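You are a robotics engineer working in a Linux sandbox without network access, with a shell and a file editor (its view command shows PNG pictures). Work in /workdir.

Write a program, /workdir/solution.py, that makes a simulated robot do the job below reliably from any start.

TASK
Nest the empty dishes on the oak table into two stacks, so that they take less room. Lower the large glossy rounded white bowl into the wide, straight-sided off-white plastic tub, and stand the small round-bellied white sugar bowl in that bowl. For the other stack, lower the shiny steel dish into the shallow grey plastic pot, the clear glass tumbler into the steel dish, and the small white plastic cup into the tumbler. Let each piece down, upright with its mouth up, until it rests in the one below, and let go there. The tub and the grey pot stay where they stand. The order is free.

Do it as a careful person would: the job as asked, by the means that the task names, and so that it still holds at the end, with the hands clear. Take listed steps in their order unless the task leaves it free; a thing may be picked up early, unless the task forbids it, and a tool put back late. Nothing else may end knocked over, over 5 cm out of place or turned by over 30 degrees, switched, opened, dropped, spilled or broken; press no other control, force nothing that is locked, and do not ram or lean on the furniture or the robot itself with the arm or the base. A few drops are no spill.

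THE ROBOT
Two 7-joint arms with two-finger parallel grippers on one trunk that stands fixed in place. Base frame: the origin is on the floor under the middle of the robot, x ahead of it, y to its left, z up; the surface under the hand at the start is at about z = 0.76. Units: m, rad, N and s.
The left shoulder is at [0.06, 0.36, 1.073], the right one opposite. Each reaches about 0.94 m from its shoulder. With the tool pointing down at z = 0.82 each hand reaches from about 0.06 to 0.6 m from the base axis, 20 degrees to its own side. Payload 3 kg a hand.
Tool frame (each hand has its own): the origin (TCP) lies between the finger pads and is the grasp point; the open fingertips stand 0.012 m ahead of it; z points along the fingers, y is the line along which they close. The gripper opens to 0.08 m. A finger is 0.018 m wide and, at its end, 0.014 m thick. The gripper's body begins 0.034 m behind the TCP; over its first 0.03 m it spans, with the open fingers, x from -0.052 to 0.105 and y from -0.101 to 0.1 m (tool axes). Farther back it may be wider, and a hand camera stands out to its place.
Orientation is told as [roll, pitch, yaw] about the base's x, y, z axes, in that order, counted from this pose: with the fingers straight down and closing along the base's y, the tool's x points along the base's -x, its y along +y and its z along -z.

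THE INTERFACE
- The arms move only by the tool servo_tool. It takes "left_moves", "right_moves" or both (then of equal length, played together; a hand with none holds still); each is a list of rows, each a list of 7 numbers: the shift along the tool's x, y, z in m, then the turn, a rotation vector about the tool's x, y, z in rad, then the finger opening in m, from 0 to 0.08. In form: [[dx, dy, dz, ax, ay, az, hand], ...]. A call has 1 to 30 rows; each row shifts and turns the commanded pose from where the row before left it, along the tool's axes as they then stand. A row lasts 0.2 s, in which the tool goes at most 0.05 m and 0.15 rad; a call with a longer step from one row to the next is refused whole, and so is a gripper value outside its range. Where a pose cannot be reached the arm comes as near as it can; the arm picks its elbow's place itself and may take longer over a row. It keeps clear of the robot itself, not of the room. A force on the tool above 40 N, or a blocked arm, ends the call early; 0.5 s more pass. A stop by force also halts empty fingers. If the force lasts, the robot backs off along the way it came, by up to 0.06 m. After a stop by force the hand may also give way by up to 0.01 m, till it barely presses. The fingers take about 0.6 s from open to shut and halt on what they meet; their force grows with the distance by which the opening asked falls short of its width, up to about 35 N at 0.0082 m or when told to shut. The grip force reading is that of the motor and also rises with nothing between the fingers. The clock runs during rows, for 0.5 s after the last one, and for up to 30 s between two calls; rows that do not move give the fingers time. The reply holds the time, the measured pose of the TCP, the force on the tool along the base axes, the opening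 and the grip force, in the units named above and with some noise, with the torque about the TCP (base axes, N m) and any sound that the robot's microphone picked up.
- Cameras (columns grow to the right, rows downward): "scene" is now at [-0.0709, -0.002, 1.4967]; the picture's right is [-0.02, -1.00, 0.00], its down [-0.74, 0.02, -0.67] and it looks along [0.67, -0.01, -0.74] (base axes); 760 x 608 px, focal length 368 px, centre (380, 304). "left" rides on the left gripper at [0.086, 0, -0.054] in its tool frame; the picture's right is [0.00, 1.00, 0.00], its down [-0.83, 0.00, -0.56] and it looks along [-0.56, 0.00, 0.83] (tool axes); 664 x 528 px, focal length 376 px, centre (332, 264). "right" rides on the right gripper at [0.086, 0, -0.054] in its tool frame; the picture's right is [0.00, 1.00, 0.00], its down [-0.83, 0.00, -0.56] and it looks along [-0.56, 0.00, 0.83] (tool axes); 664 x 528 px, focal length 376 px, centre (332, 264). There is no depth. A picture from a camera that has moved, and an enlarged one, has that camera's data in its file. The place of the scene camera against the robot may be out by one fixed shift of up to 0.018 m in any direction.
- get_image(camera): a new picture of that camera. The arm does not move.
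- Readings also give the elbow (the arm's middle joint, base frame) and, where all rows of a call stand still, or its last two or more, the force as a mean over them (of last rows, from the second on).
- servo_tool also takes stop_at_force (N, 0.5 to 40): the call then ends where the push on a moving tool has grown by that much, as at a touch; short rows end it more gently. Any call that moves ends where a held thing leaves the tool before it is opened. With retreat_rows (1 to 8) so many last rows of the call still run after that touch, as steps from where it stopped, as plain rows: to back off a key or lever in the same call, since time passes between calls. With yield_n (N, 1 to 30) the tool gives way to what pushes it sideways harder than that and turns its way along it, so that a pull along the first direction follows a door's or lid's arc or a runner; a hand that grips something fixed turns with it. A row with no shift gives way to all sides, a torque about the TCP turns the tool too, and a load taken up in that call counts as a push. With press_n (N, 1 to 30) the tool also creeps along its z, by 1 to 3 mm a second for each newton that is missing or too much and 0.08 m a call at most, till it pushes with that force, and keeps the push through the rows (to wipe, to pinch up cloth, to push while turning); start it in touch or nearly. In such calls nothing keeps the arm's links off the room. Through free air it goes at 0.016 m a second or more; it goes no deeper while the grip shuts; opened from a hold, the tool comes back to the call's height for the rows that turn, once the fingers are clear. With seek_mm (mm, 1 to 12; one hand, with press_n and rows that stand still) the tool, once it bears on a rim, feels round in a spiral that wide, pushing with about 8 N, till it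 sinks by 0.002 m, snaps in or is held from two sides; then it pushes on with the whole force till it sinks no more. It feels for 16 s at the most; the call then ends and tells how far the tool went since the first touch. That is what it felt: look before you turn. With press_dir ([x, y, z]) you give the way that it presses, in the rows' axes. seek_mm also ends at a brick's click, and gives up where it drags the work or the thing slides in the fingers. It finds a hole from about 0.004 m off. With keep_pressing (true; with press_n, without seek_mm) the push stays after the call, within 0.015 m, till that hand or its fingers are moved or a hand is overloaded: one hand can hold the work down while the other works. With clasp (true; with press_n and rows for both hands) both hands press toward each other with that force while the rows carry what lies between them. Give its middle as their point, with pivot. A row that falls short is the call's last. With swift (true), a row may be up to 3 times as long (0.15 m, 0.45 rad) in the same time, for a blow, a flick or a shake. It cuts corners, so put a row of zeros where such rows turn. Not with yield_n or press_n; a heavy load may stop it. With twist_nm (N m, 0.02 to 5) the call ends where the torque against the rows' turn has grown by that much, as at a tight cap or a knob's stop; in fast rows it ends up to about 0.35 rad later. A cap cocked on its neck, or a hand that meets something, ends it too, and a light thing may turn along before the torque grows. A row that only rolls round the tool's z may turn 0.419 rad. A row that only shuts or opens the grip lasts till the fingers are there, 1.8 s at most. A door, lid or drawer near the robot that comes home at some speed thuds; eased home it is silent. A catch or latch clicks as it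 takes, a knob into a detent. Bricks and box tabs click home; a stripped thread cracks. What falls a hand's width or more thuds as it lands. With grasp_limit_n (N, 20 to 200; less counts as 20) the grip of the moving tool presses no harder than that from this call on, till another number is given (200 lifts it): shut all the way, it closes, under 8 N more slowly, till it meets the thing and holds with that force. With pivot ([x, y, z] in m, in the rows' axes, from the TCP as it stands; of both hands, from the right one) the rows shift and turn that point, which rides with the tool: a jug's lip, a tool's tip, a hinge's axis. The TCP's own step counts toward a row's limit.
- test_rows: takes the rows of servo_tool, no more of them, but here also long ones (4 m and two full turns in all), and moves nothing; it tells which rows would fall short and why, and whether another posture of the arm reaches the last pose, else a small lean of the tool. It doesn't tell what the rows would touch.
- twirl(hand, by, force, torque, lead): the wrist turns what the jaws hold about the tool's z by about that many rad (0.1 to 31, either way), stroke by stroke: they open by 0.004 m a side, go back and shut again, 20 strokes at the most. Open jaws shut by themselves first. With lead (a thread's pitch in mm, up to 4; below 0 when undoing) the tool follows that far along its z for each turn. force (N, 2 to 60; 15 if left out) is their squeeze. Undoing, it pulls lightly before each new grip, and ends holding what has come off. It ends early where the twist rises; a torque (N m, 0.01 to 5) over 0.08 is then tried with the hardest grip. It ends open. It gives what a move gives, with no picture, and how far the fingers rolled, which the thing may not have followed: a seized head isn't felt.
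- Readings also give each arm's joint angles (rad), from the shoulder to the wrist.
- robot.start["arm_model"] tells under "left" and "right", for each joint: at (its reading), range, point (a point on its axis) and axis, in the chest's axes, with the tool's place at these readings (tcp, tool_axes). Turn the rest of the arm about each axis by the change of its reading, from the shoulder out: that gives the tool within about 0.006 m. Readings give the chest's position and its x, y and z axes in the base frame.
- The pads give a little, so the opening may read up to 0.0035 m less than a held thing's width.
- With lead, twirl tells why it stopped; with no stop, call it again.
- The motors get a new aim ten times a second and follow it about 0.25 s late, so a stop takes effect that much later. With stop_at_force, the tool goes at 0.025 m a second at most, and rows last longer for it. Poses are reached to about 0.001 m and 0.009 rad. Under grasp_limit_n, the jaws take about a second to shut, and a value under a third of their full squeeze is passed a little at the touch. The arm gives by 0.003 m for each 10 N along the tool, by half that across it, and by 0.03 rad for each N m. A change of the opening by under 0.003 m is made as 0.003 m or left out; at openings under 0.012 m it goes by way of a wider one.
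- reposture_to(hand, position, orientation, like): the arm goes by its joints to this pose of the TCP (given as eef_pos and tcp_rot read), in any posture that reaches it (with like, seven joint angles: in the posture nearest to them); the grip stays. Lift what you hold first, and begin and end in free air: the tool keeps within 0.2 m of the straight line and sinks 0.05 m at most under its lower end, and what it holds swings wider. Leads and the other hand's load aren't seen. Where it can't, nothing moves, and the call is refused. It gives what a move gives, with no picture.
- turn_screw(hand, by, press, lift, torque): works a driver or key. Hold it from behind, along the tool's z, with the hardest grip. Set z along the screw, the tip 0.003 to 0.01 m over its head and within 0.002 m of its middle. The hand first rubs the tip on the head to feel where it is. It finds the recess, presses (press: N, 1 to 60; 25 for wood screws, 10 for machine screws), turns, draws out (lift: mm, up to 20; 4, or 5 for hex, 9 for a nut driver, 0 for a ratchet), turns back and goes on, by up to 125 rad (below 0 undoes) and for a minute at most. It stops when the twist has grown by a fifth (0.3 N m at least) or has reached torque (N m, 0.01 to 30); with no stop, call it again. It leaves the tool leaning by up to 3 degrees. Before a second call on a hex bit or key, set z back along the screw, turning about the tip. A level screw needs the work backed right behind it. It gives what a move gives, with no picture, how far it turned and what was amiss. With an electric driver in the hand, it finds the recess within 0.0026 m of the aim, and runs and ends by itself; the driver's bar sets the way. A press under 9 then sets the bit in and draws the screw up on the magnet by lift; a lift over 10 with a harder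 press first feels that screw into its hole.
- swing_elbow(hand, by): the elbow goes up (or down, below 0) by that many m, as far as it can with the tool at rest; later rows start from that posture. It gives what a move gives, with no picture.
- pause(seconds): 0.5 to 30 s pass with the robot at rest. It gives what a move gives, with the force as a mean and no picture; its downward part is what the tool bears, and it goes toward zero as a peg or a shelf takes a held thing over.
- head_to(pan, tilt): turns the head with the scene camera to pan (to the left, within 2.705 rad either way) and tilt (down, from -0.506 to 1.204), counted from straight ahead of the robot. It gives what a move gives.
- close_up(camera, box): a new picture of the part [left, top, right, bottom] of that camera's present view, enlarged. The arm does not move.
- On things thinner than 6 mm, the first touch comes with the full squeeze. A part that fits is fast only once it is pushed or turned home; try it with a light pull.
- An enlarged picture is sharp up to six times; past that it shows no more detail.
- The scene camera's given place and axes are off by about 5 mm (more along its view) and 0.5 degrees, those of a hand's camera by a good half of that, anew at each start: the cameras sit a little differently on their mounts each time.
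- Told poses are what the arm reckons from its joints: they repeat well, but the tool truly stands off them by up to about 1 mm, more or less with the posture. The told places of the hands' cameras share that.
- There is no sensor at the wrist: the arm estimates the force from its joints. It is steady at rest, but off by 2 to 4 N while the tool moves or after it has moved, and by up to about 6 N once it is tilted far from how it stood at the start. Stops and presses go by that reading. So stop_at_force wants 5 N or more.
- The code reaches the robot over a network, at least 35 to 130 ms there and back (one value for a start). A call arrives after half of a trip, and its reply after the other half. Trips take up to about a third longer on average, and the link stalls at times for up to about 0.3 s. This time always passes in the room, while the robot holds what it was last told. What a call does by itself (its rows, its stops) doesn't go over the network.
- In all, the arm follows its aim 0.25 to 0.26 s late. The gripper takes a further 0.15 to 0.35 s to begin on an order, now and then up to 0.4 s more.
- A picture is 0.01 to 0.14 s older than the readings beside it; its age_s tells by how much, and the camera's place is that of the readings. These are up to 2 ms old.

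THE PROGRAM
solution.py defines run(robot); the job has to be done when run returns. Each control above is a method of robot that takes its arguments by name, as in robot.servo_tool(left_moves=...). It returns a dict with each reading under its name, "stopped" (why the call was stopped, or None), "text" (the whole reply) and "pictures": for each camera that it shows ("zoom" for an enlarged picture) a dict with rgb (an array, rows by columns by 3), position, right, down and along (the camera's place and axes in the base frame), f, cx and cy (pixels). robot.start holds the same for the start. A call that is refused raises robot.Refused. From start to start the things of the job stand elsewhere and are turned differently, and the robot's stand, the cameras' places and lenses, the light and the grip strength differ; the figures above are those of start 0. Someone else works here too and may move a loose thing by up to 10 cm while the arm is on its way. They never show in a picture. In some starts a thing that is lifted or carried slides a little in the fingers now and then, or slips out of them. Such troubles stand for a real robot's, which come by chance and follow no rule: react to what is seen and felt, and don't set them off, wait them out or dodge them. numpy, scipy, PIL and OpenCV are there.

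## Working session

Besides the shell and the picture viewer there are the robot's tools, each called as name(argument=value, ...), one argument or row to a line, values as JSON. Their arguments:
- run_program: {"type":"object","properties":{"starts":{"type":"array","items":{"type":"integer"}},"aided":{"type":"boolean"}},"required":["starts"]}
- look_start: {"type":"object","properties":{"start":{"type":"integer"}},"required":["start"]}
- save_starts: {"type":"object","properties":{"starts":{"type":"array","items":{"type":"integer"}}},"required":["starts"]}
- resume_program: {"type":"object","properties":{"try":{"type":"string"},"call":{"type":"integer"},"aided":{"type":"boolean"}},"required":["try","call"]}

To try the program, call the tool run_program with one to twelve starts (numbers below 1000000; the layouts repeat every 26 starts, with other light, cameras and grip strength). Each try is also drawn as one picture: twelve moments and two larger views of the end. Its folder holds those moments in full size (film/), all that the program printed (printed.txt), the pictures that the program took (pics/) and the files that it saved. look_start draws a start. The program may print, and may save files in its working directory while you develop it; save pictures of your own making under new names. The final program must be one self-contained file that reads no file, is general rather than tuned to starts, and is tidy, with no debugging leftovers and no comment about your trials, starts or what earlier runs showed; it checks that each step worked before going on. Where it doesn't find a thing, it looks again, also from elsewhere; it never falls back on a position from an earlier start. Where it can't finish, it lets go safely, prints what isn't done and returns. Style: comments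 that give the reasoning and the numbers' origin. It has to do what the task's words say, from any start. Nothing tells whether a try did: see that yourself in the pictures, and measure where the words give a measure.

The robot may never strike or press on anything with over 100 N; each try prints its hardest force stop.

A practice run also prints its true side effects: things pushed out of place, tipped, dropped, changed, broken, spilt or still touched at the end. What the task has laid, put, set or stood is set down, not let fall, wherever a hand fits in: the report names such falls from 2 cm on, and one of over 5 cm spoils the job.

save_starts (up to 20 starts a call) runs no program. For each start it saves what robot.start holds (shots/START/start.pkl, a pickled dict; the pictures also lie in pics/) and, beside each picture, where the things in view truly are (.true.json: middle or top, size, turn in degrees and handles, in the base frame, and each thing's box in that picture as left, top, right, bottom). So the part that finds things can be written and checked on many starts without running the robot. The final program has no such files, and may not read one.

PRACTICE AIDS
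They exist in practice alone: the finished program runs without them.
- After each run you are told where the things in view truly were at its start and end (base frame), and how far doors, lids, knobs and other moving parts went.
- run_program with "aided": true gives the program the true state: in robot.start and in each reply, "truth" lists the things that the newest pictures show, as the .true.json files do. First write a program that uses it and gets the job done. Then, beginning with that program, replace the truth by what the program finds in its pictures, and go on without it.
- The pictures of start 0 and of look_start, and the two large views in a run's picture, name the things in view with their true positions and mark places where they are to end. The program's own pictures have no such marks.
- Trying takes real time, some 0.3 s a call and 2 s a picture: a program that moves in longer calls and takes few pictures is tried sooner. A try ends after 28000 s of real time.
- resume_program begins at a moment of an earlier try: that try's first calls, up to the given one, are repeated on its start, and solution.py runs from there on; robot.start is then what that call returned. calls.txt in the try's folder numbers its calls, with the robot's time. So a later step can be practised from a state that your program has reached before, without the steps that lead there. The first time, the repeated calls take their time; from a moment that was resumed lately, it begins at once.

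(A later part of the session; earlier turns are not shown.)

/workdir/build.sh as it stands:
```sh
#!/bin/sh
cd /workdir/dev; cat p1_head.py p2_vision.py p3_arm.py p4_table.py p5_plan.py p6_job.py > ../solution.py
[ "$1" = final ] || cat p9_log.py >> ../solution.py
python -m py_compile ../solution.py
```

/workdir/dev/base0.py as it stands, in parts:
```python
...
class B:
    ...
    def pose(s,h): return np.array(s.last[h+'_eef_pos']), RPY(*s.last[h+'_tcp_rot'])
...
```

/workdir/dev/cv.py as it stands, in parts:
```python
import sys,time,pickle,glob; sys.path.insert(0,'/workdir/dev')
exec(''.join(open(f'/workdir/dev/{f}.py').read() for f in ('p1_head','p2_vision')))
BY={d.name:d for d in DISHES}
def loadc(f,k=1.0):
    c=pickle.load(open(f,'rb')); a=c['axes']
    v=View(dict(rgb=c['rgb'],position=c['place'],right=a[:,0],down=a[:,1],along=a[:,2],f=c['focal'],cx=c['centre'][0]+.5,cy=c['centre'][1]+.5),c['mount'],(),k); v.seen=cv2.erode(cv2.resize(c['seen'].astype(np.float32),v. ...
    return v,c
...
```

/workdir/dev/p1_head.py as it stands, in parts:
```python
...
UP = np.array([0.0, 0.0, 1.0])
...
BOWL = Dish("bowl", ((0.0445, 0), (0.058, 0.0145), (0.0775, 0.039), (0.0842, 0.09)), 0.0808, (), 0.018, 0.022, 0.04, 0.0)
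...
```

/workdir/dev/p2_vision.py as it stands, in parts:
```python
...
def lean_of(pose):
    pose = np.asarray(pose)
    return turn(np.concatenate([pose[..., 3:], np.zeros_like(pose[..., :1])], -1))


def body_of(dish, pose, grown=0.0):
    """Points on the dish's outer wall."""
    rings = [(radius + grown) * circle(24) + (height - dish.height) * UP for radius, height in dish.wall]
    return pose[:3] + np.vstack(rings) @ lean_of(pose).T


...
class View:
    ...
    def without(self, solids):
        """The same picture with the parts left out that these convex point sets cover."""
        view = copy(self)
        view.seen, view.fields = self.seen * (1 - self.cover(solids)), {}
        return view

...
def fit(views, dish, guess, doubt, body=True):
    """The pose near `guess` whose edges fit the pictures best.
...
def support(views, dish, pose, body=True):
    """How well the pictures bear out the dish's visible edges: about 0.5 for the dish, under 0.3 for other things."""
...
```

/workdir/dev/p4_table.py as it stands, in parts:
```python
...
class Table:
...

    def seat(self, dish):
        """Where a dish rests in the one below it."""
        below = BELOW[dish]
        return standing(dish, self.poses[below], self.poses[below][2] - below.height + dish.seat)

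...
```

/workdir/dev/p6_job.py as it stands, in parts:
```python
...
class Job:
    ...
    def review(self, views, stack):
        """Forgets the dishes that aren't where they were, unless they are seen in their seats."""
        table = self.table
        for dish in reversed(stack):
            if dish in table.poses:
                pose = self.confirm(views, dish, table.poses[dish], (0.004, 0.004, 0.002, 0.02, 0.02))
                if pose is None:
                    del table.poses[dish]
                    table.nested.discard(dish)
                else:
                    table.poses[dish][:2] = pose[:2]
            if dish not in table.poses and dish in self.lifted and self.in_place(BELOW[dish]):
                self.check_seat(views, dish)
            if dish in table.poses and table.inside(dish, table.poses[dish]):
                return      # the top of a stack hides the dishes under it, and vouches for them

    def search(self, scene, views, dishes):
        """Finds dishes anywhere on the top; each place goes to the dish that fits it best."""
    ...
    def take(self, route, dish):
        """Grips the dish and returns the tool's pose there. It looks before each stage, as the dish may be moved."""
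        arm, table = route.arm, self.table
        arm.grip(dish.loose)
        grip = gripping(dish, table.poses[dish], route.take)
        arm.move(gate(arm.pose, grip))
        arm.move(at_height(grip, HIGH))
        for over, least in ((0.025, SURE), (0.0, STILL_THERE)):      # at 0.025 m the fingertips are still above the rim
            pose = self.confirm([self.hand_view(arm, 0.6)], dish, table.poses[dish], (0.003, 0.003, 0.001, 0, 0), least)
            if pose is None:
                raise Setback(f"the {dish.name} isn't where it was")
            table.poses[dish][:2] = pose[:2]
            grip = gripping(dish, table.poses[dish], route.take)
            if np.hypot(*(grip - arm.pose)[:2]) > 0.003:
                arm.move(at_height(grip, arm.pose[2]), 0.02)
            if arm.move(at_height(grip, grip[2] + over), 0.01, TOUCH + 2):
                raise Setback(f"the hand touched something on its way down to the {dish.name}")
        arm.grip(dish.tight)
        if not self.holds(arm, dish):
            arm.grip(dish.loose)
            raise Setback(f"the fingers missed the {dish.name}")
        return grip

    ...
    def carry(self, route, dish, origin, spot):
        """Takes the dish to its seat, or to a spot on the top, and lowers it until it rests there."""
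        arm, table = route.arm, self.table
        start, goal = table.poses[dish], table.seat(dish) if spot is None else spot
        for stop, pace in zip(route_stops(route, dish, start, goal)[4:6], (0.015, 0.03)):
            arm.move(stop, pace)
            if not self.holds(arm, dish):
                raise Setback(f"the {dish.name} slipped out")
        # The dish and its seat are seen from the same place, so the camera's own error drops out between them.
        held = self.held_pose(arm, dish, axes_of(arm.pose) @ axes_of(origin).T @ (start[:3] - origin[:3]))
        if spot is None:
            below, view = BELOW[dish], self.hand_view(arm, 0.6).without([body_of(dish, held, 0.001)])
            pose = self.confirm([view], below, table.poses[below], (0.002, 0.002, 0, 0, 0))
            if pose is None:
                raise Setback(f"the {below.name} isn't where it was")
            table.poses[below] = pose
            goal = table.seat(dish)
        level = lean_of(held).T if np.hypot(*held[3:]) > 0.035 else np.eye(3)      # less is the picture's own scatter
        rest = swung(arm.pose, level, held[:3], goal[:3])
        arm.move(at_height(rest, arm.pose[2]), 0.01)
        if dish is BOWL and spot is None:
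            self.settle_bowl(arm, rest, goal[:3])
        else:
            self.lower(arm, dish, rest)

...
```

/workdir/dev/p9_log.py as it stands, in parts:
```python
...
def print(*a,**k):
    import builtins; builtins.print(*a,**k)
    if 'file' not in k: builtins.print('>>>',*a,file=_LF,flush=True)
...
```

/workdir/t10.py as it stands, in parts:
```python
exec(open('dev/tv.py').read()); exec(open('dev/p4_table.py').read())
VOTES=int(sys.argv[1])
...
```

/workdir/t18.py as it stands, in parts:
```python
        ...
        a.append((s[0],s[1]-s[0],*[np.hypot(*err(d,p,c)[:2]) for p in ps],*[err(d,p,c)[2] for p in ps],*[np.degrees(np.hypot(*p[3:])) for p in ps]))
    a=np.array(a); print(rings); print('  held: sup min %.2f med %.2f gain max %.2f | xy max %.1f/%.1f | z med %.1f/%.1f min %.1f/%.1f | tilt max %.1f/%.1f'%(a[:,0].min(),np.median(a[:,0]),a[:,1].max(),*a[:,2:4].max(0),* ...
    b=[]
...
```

View /workdir/pics/a.png

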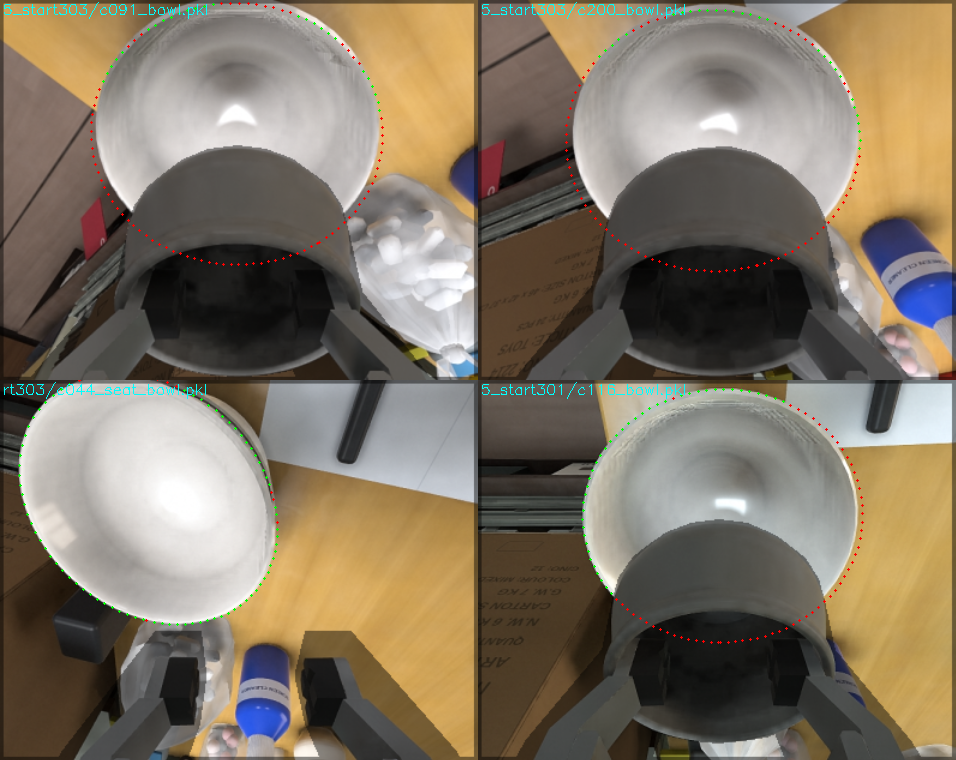

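```bash
cd /workdir && cat > dev/t21.py <<'EOF'
import sys; sys.path.insert(0,'/workdir/dev')
from cv import *
import re,os
np.set_printoptions(precision=1,suppress=True,linewidth=200)
R={}
for run in sorted(glob.glob('/workdir/runs/01[67]_*')+glob.glob('/workdir/runs/02[35]_*')):
    fs=sorted(glob.glob(run+'/c[0-9]*.pkl'))
    for a,f in zip(fs,fs[1:]):
        if 'held' in a and 'held' not in f and 'seat' not in f and int(os.path.basename(f)[1:4])==int(os.path.basename(a)[1:4])+1:
            v,c=loadc(f); d=BY[c['dish']]
            hv,h=loadc(a); hd=BY[h['dish']]
            if hd is BOWL: hd=replace(hd,rings=((hd.mouth,hd.height),))
            # mask as in the program
            v=v.without([body_of(hd,h['pose'],0.001)])
            he=None
            if h['truth'] and c['truth']: he=(h['pose'][:3]-lean_of(h['pose'])@UP*hd.height/2-h['truth'][0]['centre'])*1e3
            row=[]
            for dz in (0,0.001,0.002,0.003):
                p=fit([v],d,c['guess'],np.array([.002,.002,dz,0,0]),c['body']); s=support([v],d,p,c['body'])
                e=np.full(3,np.nan)
                if c['truth']: e=(p[:3]-UP*d.height/2-c['truth'][0]['centre'])*1e3
                row.append([s,(p-c['guess'])[2]*1e3,np.hypot(*e[:2]),np.hypot(*(e-he)[:2]) if he is not None else np.nan])
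            R.setdefault(d.name,[]).append(row)
            if min(r[0] for r in row)<.36: print(run[-12:],d.name,np.round([r[0] for r in row],2).tolist(),np.round([r[1] for r in row],1).tolist())
for k,r in R.items():
    r=np.array(r); print(k,len(r))
    for i,dz in enumerate((0,1,2,3)):
        x=r[:,i]; print('  dz',dz,'sup min %.2f med %.2f'%(x[:,0].min(),np.median(x[:,0])),'dz max %.1f'%abs(x[:,1]).max(),'xy err med %.1f max %.1f'%(np.nanmedian(x[:,2]),np.nanmax(x[:,2])),'rel med %.1f max %.1f'%(np.nanmedian(x[:,3]),np.nanmax(x[:,3])))
EOF
python dev/t21.py
```

```text
025_start301 bowl [0.31, 0.44, 0.45, 0.46] [0.0, -2.3, -2.5, -3.2]
025_start303 bowl [0.21, 0.25, 0.58, 0.58] [0.0, -1.8, -6.0, -6.1]
025_start303 bowl [0.19, 0.51, 0.53, 0.54] [0.0, -5.6, -6.1, -6.0]
025_start303 bowl [0.2, 0.24, 0.53, 0.54] [0.0, -1.5, -5.8, -5.9]
025_start303 bowl [0.19, 0.25, 0.54, 0.55] [0.0, -2.3, -5.9, -6.2]
025_start303 bowl [0.19, 0.5, 0.53, 0.55] [0.0, -5.3, -5.7, -6.2]
tub 28
  dz 0 sup min 0.37 med 0.41 dz max 0.0 xy err med 0.9 max 3.2 rel med 0.7 max 2.8
  dz 1 sup min 0.38 med 0.41 dz max 1.1 xy err med 0.9 max 2.0 rel med 0.7 max 1.6
  dz 2 sup min 0.38 med 0.41 dz max 1.9 xy err med 0.9 max 2.2 rel med 0.6 max 1.5
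  dz 3 sup min 0.37 med 0.41 dz max 3.4 xy err med 1.0 max 4.0 rel med 0.8 max 2.4
bowl 31
  dz 0 sup min 0.19 med 0.50 dz max 0.0 xy err med 1.1 max 1.8 rel med 1.0 max 2.2
  dz 1 sup min 0.24 med 0.51 dz max 5.6 xy err med 1.1 max 1.7 rel med 0.9 max 2.0
  dz 2 sup min 0.42 med 0.52 dz max 6.1 xy err med 1.0 max 2.8 rel med 1.0 max 2.4
  dz 3 sup min 0.43 med 0.52 dz max 6.2 xy err med 1.1 max 2.8 rel med 0.9 max 2.4
grey pot 27
  dz 0 sup min 0.42 med 0.48 dz max 0.0 xy err med 1.1 max 2.1 rel med 0.5 max 1.1
  dz 1 sup min 0.43 med 0.52 dz max 2.2 xy err med 1.0 max 2.0 rel med 0.4 max 1.1
  dz 2 sup min 0.45 med 0.52 dz max 3.3 xy err med 1.0 max 2.1 rel med 0.5 max 1.2
  dz 3 sup min 0.44 med 0.52 dz max 3.6 xy err med 1.1 max 2.1 rel med 0.5 max 1.1
steel dish 27
  dz 0 sup min 0.39 med 0.50 dz max 0.0 xy err med 0.9 max 1.8 rel med 0.7 max 4.4
  dz 1 sup min 0.40 med 0.51 dz max 1.4 xy err med 1.0 max 1.8 rel med 0.8 max 4.2
  dz 2 sup min 0.41 med 0.51 dz max 1.6 xy err med 0.9 max 1.7 rel med 0.8 max 4.3
  dz 3 sup min 0.41 med 0.51 dz max 4.1 xy err med 1.0 max 2.5 rel med 0.8 max 4.6
tumbler 27
  dz 0 sup min 0.44 med 0.49 dz max 0.0 xy err med 0.8 max 2.4 rel med 0.6 max 1.3
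  dz 1 sup min 0.44 med 0.50 dz max 1.6 xy err med 0.8 max 2.2 rel med 0.8 max 1.3
  dz 2 sup min 0.44 med 0.50 dz max 2.3 xy err med 0.8 max 2.1 rel med 0.8 max 1.3
  dz 3 sup min 0.44 med 0.50 dz max 2.9 xy err med 0.8 max 2.2 rel med 0.6 max 1.3
```

```bash
cd /workdir && cat > dev/t22.py <<'EOF'
import sys; sys.path.insert(0,'/workdir/dev')
from cv import *
import re,os
np.set_printoptions(precision=1,suppress=True,linewidth=200)
R={}
for run in sorted(glob.glob('/workdir/runs/01[67]_*')+glob.glob('/workdir/runs/02[35]_*')):
    for f in sorted(glob.glob(run+'/c[0-9]*.pkl')):
        if 'held' in f or 'seat' in f: continue
        v,c=loadc(f); d=BY[c['dish']]
        if c['doubt'][0]!=.003: continue
        row=[]
        for dz in (0.001,0.002,0.003):
            p=fit([v],d,c['guess'],np.array([.003,.003,dz,0,0]),c['body']); s=support([v],d,p,c['body'])
            e=np.full(3,np.nan)
            if c['truth']: e=(p[:3]-UP*d.height/2-c['truth'][0]['centre'])*1e3
            row.append([s,(p-c['guess'])[2]*1e3,np.hypot(*e[:2])])
        hi=v.told_place[2]-c['guess'][2]>0.11
        if min(r[0] for r in row)<.36: print(run[-12:],f[-14:],hi,np.round([r[0] for r in row],2).tolist(),np.round([r[1] for r in row],1).tolist(),np.round([r[2] for r in row],1).tolist())
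        if row[0][0]>.3: R.setdefault((d.name,bool(hi)),[]).append(row)
for k,r in sorted(R.items()):
    r=np.array(r); print(k,len(r))
    for i,dz in enumerate((1,2,3)):
        x=r[:,i]; print('  dz',dz,'sup min %.2f med %.2f'%(x[:,0].min(),np.median(x[:,0])),'dz max %.1f'%abs(x[:,1]).max(),'xy err med %.1f max %.1f'%(np.nanmedian(x[:,2]),np.nanmax(x[:,2])))
EOF
python dev/t22.py
python - <<'EOF'
import glob,re,collections,numpy as np
R=collections.defaultdict(list)
for f in glob.glob('/workdir/runs/01[67]_*/log.txt')+glob.glob('/workdir/runs/02[35]_*/log.txt'):
    for l in open(f):
        m=re.search(r'(held|seat) ([a-z ]+) sup (-?[\d.]+) d \[\s*(\S+)\s+(\S+)\s+(\S+)',l)
        if m: R[m[1],m[2]].append((float(m[3]),float(m[6])))
        m=re.search(r'confirm ([a-z ]+) 9 sup (-?[\d.]+)',l)
        if m: R['survey',m[1]].append((float(m[2]),0))
for k,v in sorted(R.items()):
    v=np.array(v); print(k,len(v),np.sort(v[:,0])[:10], 'dz',np.percentile(v[:,1],[0,5,50,95,100]))
EOF
```

```text
016_start210 c067_sugar.pkl False [0.32, 0.34, 0.34] [0.8, 2.1, 2.0] [1.7, 1.4, 1.6]
016_start214 c063_sugar.pkl False [0.1, 0.1, 0.1] [-0.3, -1.3, -1.0] [47.1, 46.3, 46.7]
016_start215 /c031_bowl.pkl False [0.35, 0.35, 0.35] [-0.5, -0.4, -0.4] [5.2, 5.1, 5.1]
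016_start215 c062_sugar.pkl False [-0.0, -0.0, -0.0] [-0.3, 0.4, 0.2] [94.4, 95.0, 95.4]
017_start218 /c032_bowl.pkl False [0.05, 0.05, 0.04] [-0.3, 0.2, -1.5] [84.9, 85.2, 82.8]
017_start219 04_tumbler.pkl False [0.02, 0.03, 0.03] [-0.1, -0.7, -1.6] [95.2, 94.8, 94.8]
017_start223 c099_sugar.pkl False [0.07, 0.07, 0.07] [0.3, 1.3, 1.2] [73.9, 75.3, 74.9]
023_start224 /c031_bowl.pkl False [0.01, 0.01, 0.01] [0.1, -0.7, -0.8] [51.7, 51.2, 51.7]
023_start225 c076_sugar.pkl False [0.32, 0.32, 0.32] [-0.4, -0.5, -0.4] [0.5, 0.6, 0.5]
023_start226 c076_steel.pkl False [-0.01, -0.0, -0.01] [-0.1, -0.8, 1.2] [83.7, 86.0, 84.9]
023_start230 38_tumbler.pkl False [0.07, 0.07, 0.06] [0.8, 1.6, -5.0] [77.5, 77.2, 69.4]
023_start232 /c031_bowl.pkl False [0.35, 0.35, 0.35] [-0.3, -0.2, -0.3] [4.7, 4.5, 4.6]
023_start232 c070_sugar.pkl False [0.0, 0.03, 0.03] [1.1, 3.2, 6.4] [58.7, 66.2, 62.6]
025_start302 /c031_bowl.pkl False [-0.01, -0.0, 0.01] [0.3, 1.2, -4.5] [nan, nan, nan]
025_start303 c065_sugar.pkl False [0.35, 0.35, 0.35] [-3.0, -3.0, -3.0] [nan, nan, nan]
('bowl', False) 31
  dz 1 sup min 0.35 med 0.51 dz max 3.1 xy err med 1.0 max 5.2
  dz 2 sup min 0.35 med 0.51 dz max 3.3 xy err med 1.1 max 5.1
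  dz 3 sup min 0.35 med 0.51 dz max 3.1 xy err med 1.0 max 5.1
('bowl', True) 34
  dz 1 sup min 0.53 med 0.57 dz max 2.5 xy err med 0.8 max 1.9
  dz 2 sup min 0.54 med 0.57 dz max 2.4 xy err med 0.8 max 2.1
  dz 3 sup min 0.54 med 0.57 dz max 2.6 xy err med 0.9 max 1.8
('cup', False) 27
  dz 1 sup min 0.38 med 0.44 dz max 2.2 xy err med 1.3 max 2.4
  dz 2 sup min 0.38 med 0.44 dz max 2.1 xy err med 1.3 max 2.6
  dz 3 sup min 0.38 med 0.44 dz max 2.5 xy err med 1.2 max 2.5
('cup', True) 27
  dz 1 sup min 0.40 med 0.45 dz max 2.1 xy err med 1.0 max 2.4
  dz 2 sup min 0.40 med 0.45 dz max 4.0 xy err med 1.1 max 2.3
  dz 3 sup min 0.40 med 0.45 dz max 4.4 xy err med 0.9 max 2.2
('steel dish', False) 27
  dz 1 sup min 0.44 med 0.51 dz max 3.6 xy err med 1.2 max 2.1
  dz 2 sup min 0.44 med 0.50 dz max 3.6 xy err med 1.2 max 2.1
  dz 3 sup min 0.44 med 0.51 dz max 3.7 xy err med 1.1 max 2.1
('steel dish', True) 28
  dz 1 sup min 0.47 med 0.55 dz max 1.4 xy err med 0.9 max 2.3
  dz 2 sup min 0.47 med 0.55 dz max 1.8 xy err med 0.9 max 2.2
  dz 3 sup min 0.47 med 0.55 dz max 2.1 xy err med 0.9 max 2.3
('sugar bowl', False) 48
  dz 1 sup min 0.32 med 0.46 dz max 4.4 xy err med 1.1 max 2.7
  dz 2 sup min 0.32 med 0.46 dz max 4.7 xy err med 1.0 max 2.8
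  dz 3 sup min 0.32 med 0.46 dz max 4.7 xy err med 1.1 max 2.7
('sugar bowl', True) 60
  dz 1 sup min 0.42 med 0.50 dz max 4.2 xy err med 0.9 max 2.5
  dz 2 sup min 0.42 med 0.50 dz max 4.7 xy err med 0.9 max 2.1
  dz 3 sup min 0.42 med 0.50 dz max 4.6 xy err med 0.9 max 2.1
('tumbler', False) 27
  dz 1 sup min 0.42 med 0.48 dz max 2.1 xy err med 1.0 max 2.1
  dz 2 sup min 0.42 med 0.47 dz max 2.1 xy err med 1.1 max 2.3
  dz 3 sup min 0.42 med 0.48 dz max 2.1 xy err med 1.0 max 2.1
('tumbler', True) 29
  dz 1 sup min 0.40 med 0.51 dz max 1.6 xy err med 1.0 max 2.2
  dz 2 sup min 0.40 med 0.51 dz max 2.2 xy err med 1.0 max 2.2
  dz 3 sup min 0.40 med 0.50 dz max 1.7 xy err med 0.9 max 2.1
('held', 'bowl') 56 [0.36 0.37 0.38 0.38 0.39 0.39 0.39 0.39 0.4  0.4 ] dz [-10.9    -6.5    -0.95    1.025   1.5  ]
('held', 'cup') 54 [0.35 0.35 0.36 0.37 0.37 0.37 0.37 0.37 0.37 0.38] dz [-2.    -0.675  0.7    2.2    2.3  ]
('held', 'steel dish') 54 [0.43 0.43 0.44 0.45 0.45 0.45 0.46 0.46 0.46 0.46] dz [-1.1   -0.535  1.05   2.375  3.8  ]
('held', 'sugar bowl') 104 [0.34 0.35 0.36 0.36 0.37 0.37 0.37 0.38 0.38 0.38] dz [-11.     -2.2     0.1     1.485   4.1  ]
('held', 'tumbler') 54 [0.45 0.47 0.47 0.47 0.47 0.47 0.47 0.47 0.47 0.48] dz [-2.    -1.245  0.3    2.035  2.4  ]
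('seat', 'bowl') 48 [0.3  0.41 0.43 0.43 0.44 0.46 0.46 0.46 0.46 0.47] dz [-34.2   -33.295   1.4     4.56    9.4  ]
('seat', 'cup') 42 [0.4  0.41 0.42 0.42 0.42 0.42 0.43 0.43 0.43 0.43] dz [-0.4    0.105  1.75   3.     3.2  ]
('seat', 'steel dish') 42 [0.43 0.43 0.43 0.43 0.44 0.44 0.44 0.44 0.44 0.45] dz [-2.8   -2.095 -0.05  11.375 11.8  ]
('seat', 'sugar bowl') 42 [0.03 0.07 0.51 0.51 0.52 0.52 0.52 0.52 0.52 0.52] dz [-47.8    -8.105  -1.8    -0.4    -0.3  ]
('seat', 'tumbler') 42 [0.48 0.49 0.49 0.5  0.5  0.5  0.5  0.5  0.5  0.5 ] dz [-1.1   -0.29   1.2    2.885  3.   ]
('survey', 'bowl') 20 [0.   0.03 0.06 0.06 0.08 0.11 0.48 0.51 0.51 0.52] dz [0. 0. 0. 0. 0.]
('survey', 'cup') 48 [0.39 0.39 0.4  0.4  0.4  0.41 0.41 0.41 0.41 0.41] dz [0. 0. 0. 0. 0.]
('survey', 'grey pot') 12 [0.39 0.4  0.42 0.42 0.42 0.44 0.46 0.47 0.47 0.48] dz [0. 0. 0. 0. 0.]
('survey', 'steel dish') 15 [-0.02  0.38  0.4   0.4   0.42  0.42  0.43  0.43  0.43  0.44] dz [0. 0. 0. 0. 0.]
('survey', 'sugar bowl') 50 [0.02 0.02 0.03 0.04 0.04 0.21 0.45 0.45 0.47 0.47] dz [0. 0. 0. 0. 0.]
('survey', 'tub') 8 [0.46 0.46 0.48 0.49 0.49 0.49 0.5  0.51] dz [0. 0. 0. 0. 0.]
('survey', 'tumbler') 15 [0.04 0.04 0.39 0.4  0.4  0.42 0.42 0.43 0.44 0.44] dz [0. 0. 0. 0. 0.]
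```

```bash
cd /workdir && for s in 302 305; do echo == $s; grep -B12 -A22 "MOVE FAILED" runs/025_start$s/log.txt | cut -c1-210; done
```

```text
== 302
[118 231s]   grip 0.013 -> 0.0129 0.2 F [-0.3, -0.4, 0.6]
[119 233s]   move r [ 0.531 -0.015  0.97   0.001  0.007  0.003] off [ 0.6 -0.1 -0.2] F [0.5, 0.2, 0.4] op 0.0129 
[120 233s]   seat cup sup 0.45 d [ 0.  -0.2  3.   1.5 -1.3] 
[120 233s]   seat cup sup 0.44 d [-0.3 -0.2  3.2 -3.9 -2.7] 
[123 238s] ROUTE bowl left [ 0.135  0.    -1.4  ] -2.2 lift 0.855 cost 0.12 None 1.4s [-0.073 -0.503 -0.124  2.278 -0.103  1.611 -0.166]
[124 241s]   grip 0.04 -> 0.0403 0.0 F [-0.5, 0.0, 0.8]
[126 247s]   move l [ 0.483 -0.182  0.97   0.135  0.    -1.4  ] off [-0.  -0.5 -0.8] F [-0.4, 0.9, 1.6] op 0.0403 
[127 247s]   confirm bowl 1 sup 0.56 shown 1.00 d [-0.6  1.3  0.3  0.   0. ]  
[128 252s]   move l [ 0.482 -0.181  0.867  0.135  0.    -1.4  ] off [-0.4  1.1  1.3] F [0.6, 0.7, 1.7] op 0.0403 
[129 252s]   confirm bowl 1 sup 0.51 shown 0.46 d [0.  0.3 1.1 0.  0. ]  
[130 254s]   move l [ 0.482 -0.181  0.842  0.135  0.    -1.4  ] off [ 0.1 -0.7 -0.6] F [0.4, 0.2, 1.3] op 0.0403 
[131 255s]   grip 0.0 -> 0.0041 23.4 F [0.3, 0.9, 1.5]
[132 257s]   MOVE FAILED [ 0.4819 -0.1806  0.937   0.135   0.     -1.4   ] [ 0.4814 -0.1807  0.9269  0.137   0.     -1.4   ] [ 0.581  0.581  0.41   1.689 -0.445  0.895 -0.199] stopped in row 8 (left hand): the 
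[133 259s]   move l [ 0.481 -0.181  0.928  0.137  0.    -1.4  ] off [-0.1  0.2  0.2] F [1.3, 0.8, 0.7] op 0.0 
[134 260s]   grip 0.04 -> 0.04 0.0 F [1.2, 0.6, 0.7]
>>> Looking again: the left hand was stopped: stopped in row 8 (left hand): the held thing left the tool; the commanded pose is now the measured one.
[135 262s]   move l [ 0.481 -0.18   0.97   0.137  0.    -1.4  ] off [ 0.1  0.1 -0.2] F [1.4, 0.8, 0.8] op 0.04 
[157 298s]   confirm sugar bowl 9 sup 0.45 shown 0.00 d [ 0.3 -1.1  0.4  4.5 12. ]  
[157 298s]   confirm bowl 9 sup 0.11 shown 0.21 d [-32.6  -9.7  -2.7 -38.   45.3]  NO
[157 298s]   seat bowl sup 0.49 d [  0.6  -0.1 -33.1   5.7  -1.4] 
[157 298s]   seat bowl sup 0.50 d [  0.9  -0.5 -33.4  20.9  -4.7] 
[157 298s]   confirm tub 9 sup 0.46 shown 0.00 d [ 0.3 -0.3  0.2 -0.1 -3. ]  
[157 298s]   confirm cup 9 sup 0.40 shown 1.00 d [ 0.  -0.   3.5  3.9 -6.2]  
[157 298s] survey {'scene': [-3, 6, 5, -3, -4, 1], 'left': [-1, 2, -1, -2, 4, 1], 'right': [2, -3, -3, -3, 0, -4]} nested ['cup', 'steel dish', 'tumbler'] missing []
[157 298s]     tub [ 0.4298 -0.3906  0.835 ] 
[157 298s]     sugar bowl [0.7964 0.0211 0.825 ] 
[157 298s]     grey pot [ 0.5305 -0.0125  0.8   ] 
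[157 298s]     steel dish [ 0.529  -0.0127  0.7995] 
[157 298s]     tumbler [ 0.5306 -0.0143  0.858 ] 
[157 298s]     cup [ 0.5306 -0.0146  0.868 ] 
[157 298s]     bowl [ 0.514  -0.1806  0.85  ] 
[158 298s] ROUTE bowl left [ 0.135  0.    -1.8  ] -2.2 lift 0.860 cost 0.10 None 1.4s [-0.026 -0.496 -0.164  2.265 -0.113  1.62  -0.157]
[159 303s]   grip 0.04 -> 0.04 0.1 F [0.8, 1.4, 0.9]
[161 309s]   move l [ 0.435 -0.162  0.97   0.135  0.    -1.8  ] off [0.4 0.4 0.6] F [0.9, 2.2, 1.9] op 0.04 
[162 309s]   confirm bowl 1 sup 0.58 shown 1.00 d [-0.5 -0.4  0.2  0.   0. ]  
== 305
[24 36s]     sugar bowl [0.8856 0.034  0.825 ] 
[24 36s]     tumbler [0.3265 0.2258 0.852 ] 
[24 36s]     steel dish [0.5823 0.3202 0.7955] 
[24 36s]     cup [0.4467 0.0244 0.85  ] 
[25 36s] ROUTE bowl right [-0.135  0.    -0.2  ] -0.4 lift 0.900 cost 0.06 None 1.4s [ 0.147 -0.524 -0.3    2.269 -0.166  1.63  -0.082]
[26 48s]   grip 0.04 -> 0.04 0.0 F [2.0, -2.5, 2.1]
[28 53s]   move r [ 0.691 -0.073  0.97  -0.135  0.    -0.2  ] off [-0.5 -0.4  0.2] F [-0.9, 0.4, -0.1] op 0.04 
[29 53s]   confirm bowl 1 sup 0.57 shown 1.00 d [-0.6 -0.7 -0.8  0.   0. ]  
[30 58s]   move r [ 0.69  -0.074  0.867 -0.135  0.    -0.2  ] off [ 0.2 -0.3  0.2] F [1.7, 0.0, 0.6] op 0.04 
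[31 58s]   confirm bowl 1 sup 0.52 shown 0.44 d [-0.9 -0.  -0.4  0.   0. ]  
[32 60s]   move r [ 0.689 -0.074  0.842 -0.135  0.    -0.2  ] off [ 0.1 -0.4 -0.6] F [0.0, -0.7, -0.2] op 0.04 
[33 62s]   grip 0.0 -> 0.0039 37.9 F [-0.4, -1.8, 0.6]
[34 64s]   MOVE FAILED [ 0.6891 -0.0738  0.982  -0.135   0.     -0.2   ] [ 0.6897 -0.0731  0.9591 -0.132   0.006  -0.194 ] [ 0.435  0.599  0.023  1.484 -0.127  1.148  0.705] stopped in row 10 (right hand): the 
[35 65s]   move r [ 0.69  -0.073  0.96  -0.132  0.006 -0.194] off [ 0.2 -0.2  0.2] F [2.8, 0.0, -0.3] op 0.0 
[36 67s]   grip 0.04 -> 0.04 0.1 F [2.7, 0.1, -0.4]
>>> Looking again: the right hand was stopped: stopped in row 10 (right hand): the held thing left the tool; the commanded pose is now the measured one.
[58 101s]   confirm sugar bowl 9 sup 0.47 shown 0.00 d [-0.7  0.3  1.3 -1.5  3.1]  
[58 101s]   confirm bowl 9 sup 0.00 shown 0.00 d [ 1.9  9.9  2.8 -8.8 15.5]  NO
[58 101s]   seat bowl sup 0.53 d [  0.1  -0.7 -33.6   7.2   6.8] 
[58 101s]   seat bowl sup 0.53 d [  0.2  -0.6 -34.2   6.9   8.7] 
[58 101s]   confirm tub 9 sup 0.49 shown 0.00 d [ 0.4 -0.1 -1.   1.2 -0.2]  
[58 101s]   confirm cup 9 sup 0.44 shown 0.00 d [ 0.  -0.4  0.7  2.9  7.8]  
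[58 101s]   confirm tumbler 9 sup 0.44 shown 0.49 d [ 0.1  0.1 -0.2 -0.3  9.5]  
[58 101s]   confirm steel dish 9 sup 0.45 shown 1.00 d [  0.1   0.3   0.4 -20.6  -4.1]  
[58 101s]   confirm grey pot 9 sup 0.39 shown 0.44 d [ 0.1 -0.2  0.6 -4.   6.7]  
[58 101s] survey {'scene': [-1, 5, 16, -7, 3, 0], 'left': [-4, 1, -1, 2, -2, 0], 'right': [1, 1, -1, 1, 2, 2]} nested [] missing []
[58 101s]     tub [ 0.48   -0.4411  0.835 ] 
[58 101s]     grey pot [0.7085 0.1011 0.8   ] 
[58 101s]     sugar bowl [0.8849 0.0343 0.825 ] 
[58 101s]     tumbler [0.3266 0.2259 0.852 ] 
[58 101s]     steel dish [0.5824 0.3205 0.7955] 
[58 101s]     cup [0.4467 0.0239 0.85  ] 
[58 101s]     bowl [ 0.69   -0.0586  0.85  ] 
[59 101s] ROUTE steel dish left [ 0.  -0.2 -1.6] -1.6 lift 0.830 cost 0.62 None 0.9s [-0.019 -0.499 -0.166  2.267 -0.119  1.618 -0.145]
[60 108s]   grip 0.044 -> 0.0439 0.0 F [-0.4, 1.3, -0.7]
```

```bash
cd /workdir && python - <<'EOF'
import re
p='dev/p4_table.py'; s=open(p).read()
s=s.replace('''    def seat(self, dish):
        """Where a dish rests in the one below it."""''','''    def correct(self, dish, pose):
        """Takes over where a dish is seen. The heights are known, except for the bowl's, whose depth in the tub varies."""
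        count = 3 if dish is BOWL and dish in self.nested else 2
        self.poses[dish][:count] = pose[:count]

    def seat(self, dish):
        """Where a dish rests in the one below it."""''')
open(p,'w').write(s)
p='dev/p6_job.py'; s=open(p).read()
a='''                else:
                    table.poses[dish][:2] = pose[:2]
'''
assert a in s
s=s.replace(a,'''                else:
                    table.correct(dish, pose)
''')
a='''            table.poses[dish][:2] = pose[:2]
            grip ='''
assert a in s
s=s.replace(a,'''            table.correct(dish, pose)
            grip =''')
a='''(0.003, 0.003, 0.001, 0, 0), least)'''
assert a in s
s=s.replace(a,'''(0.003, 0.003, 0.002, 0, 0), least)''')
a='''(0.002, 0.002, 0, 0, 0))'''
assert a in s
s=s.replace(a,'''(0.002, 0.002, 0.002, 0, 0))''')
a='''            table.poses[below] = pose
'''
assert a in s
s=s.replace(a,'''            table.correct(below, pose)
''')
open(p,'w').write(s)
EOF
./build.sh; grep -n "correct(" solution.py
```

```text
481:    def correct(self, dish, pose):
803:                    table.correct(dish, pose)
905:            table.correct(dish, pose)
936:            table.correct(below, pose)
```

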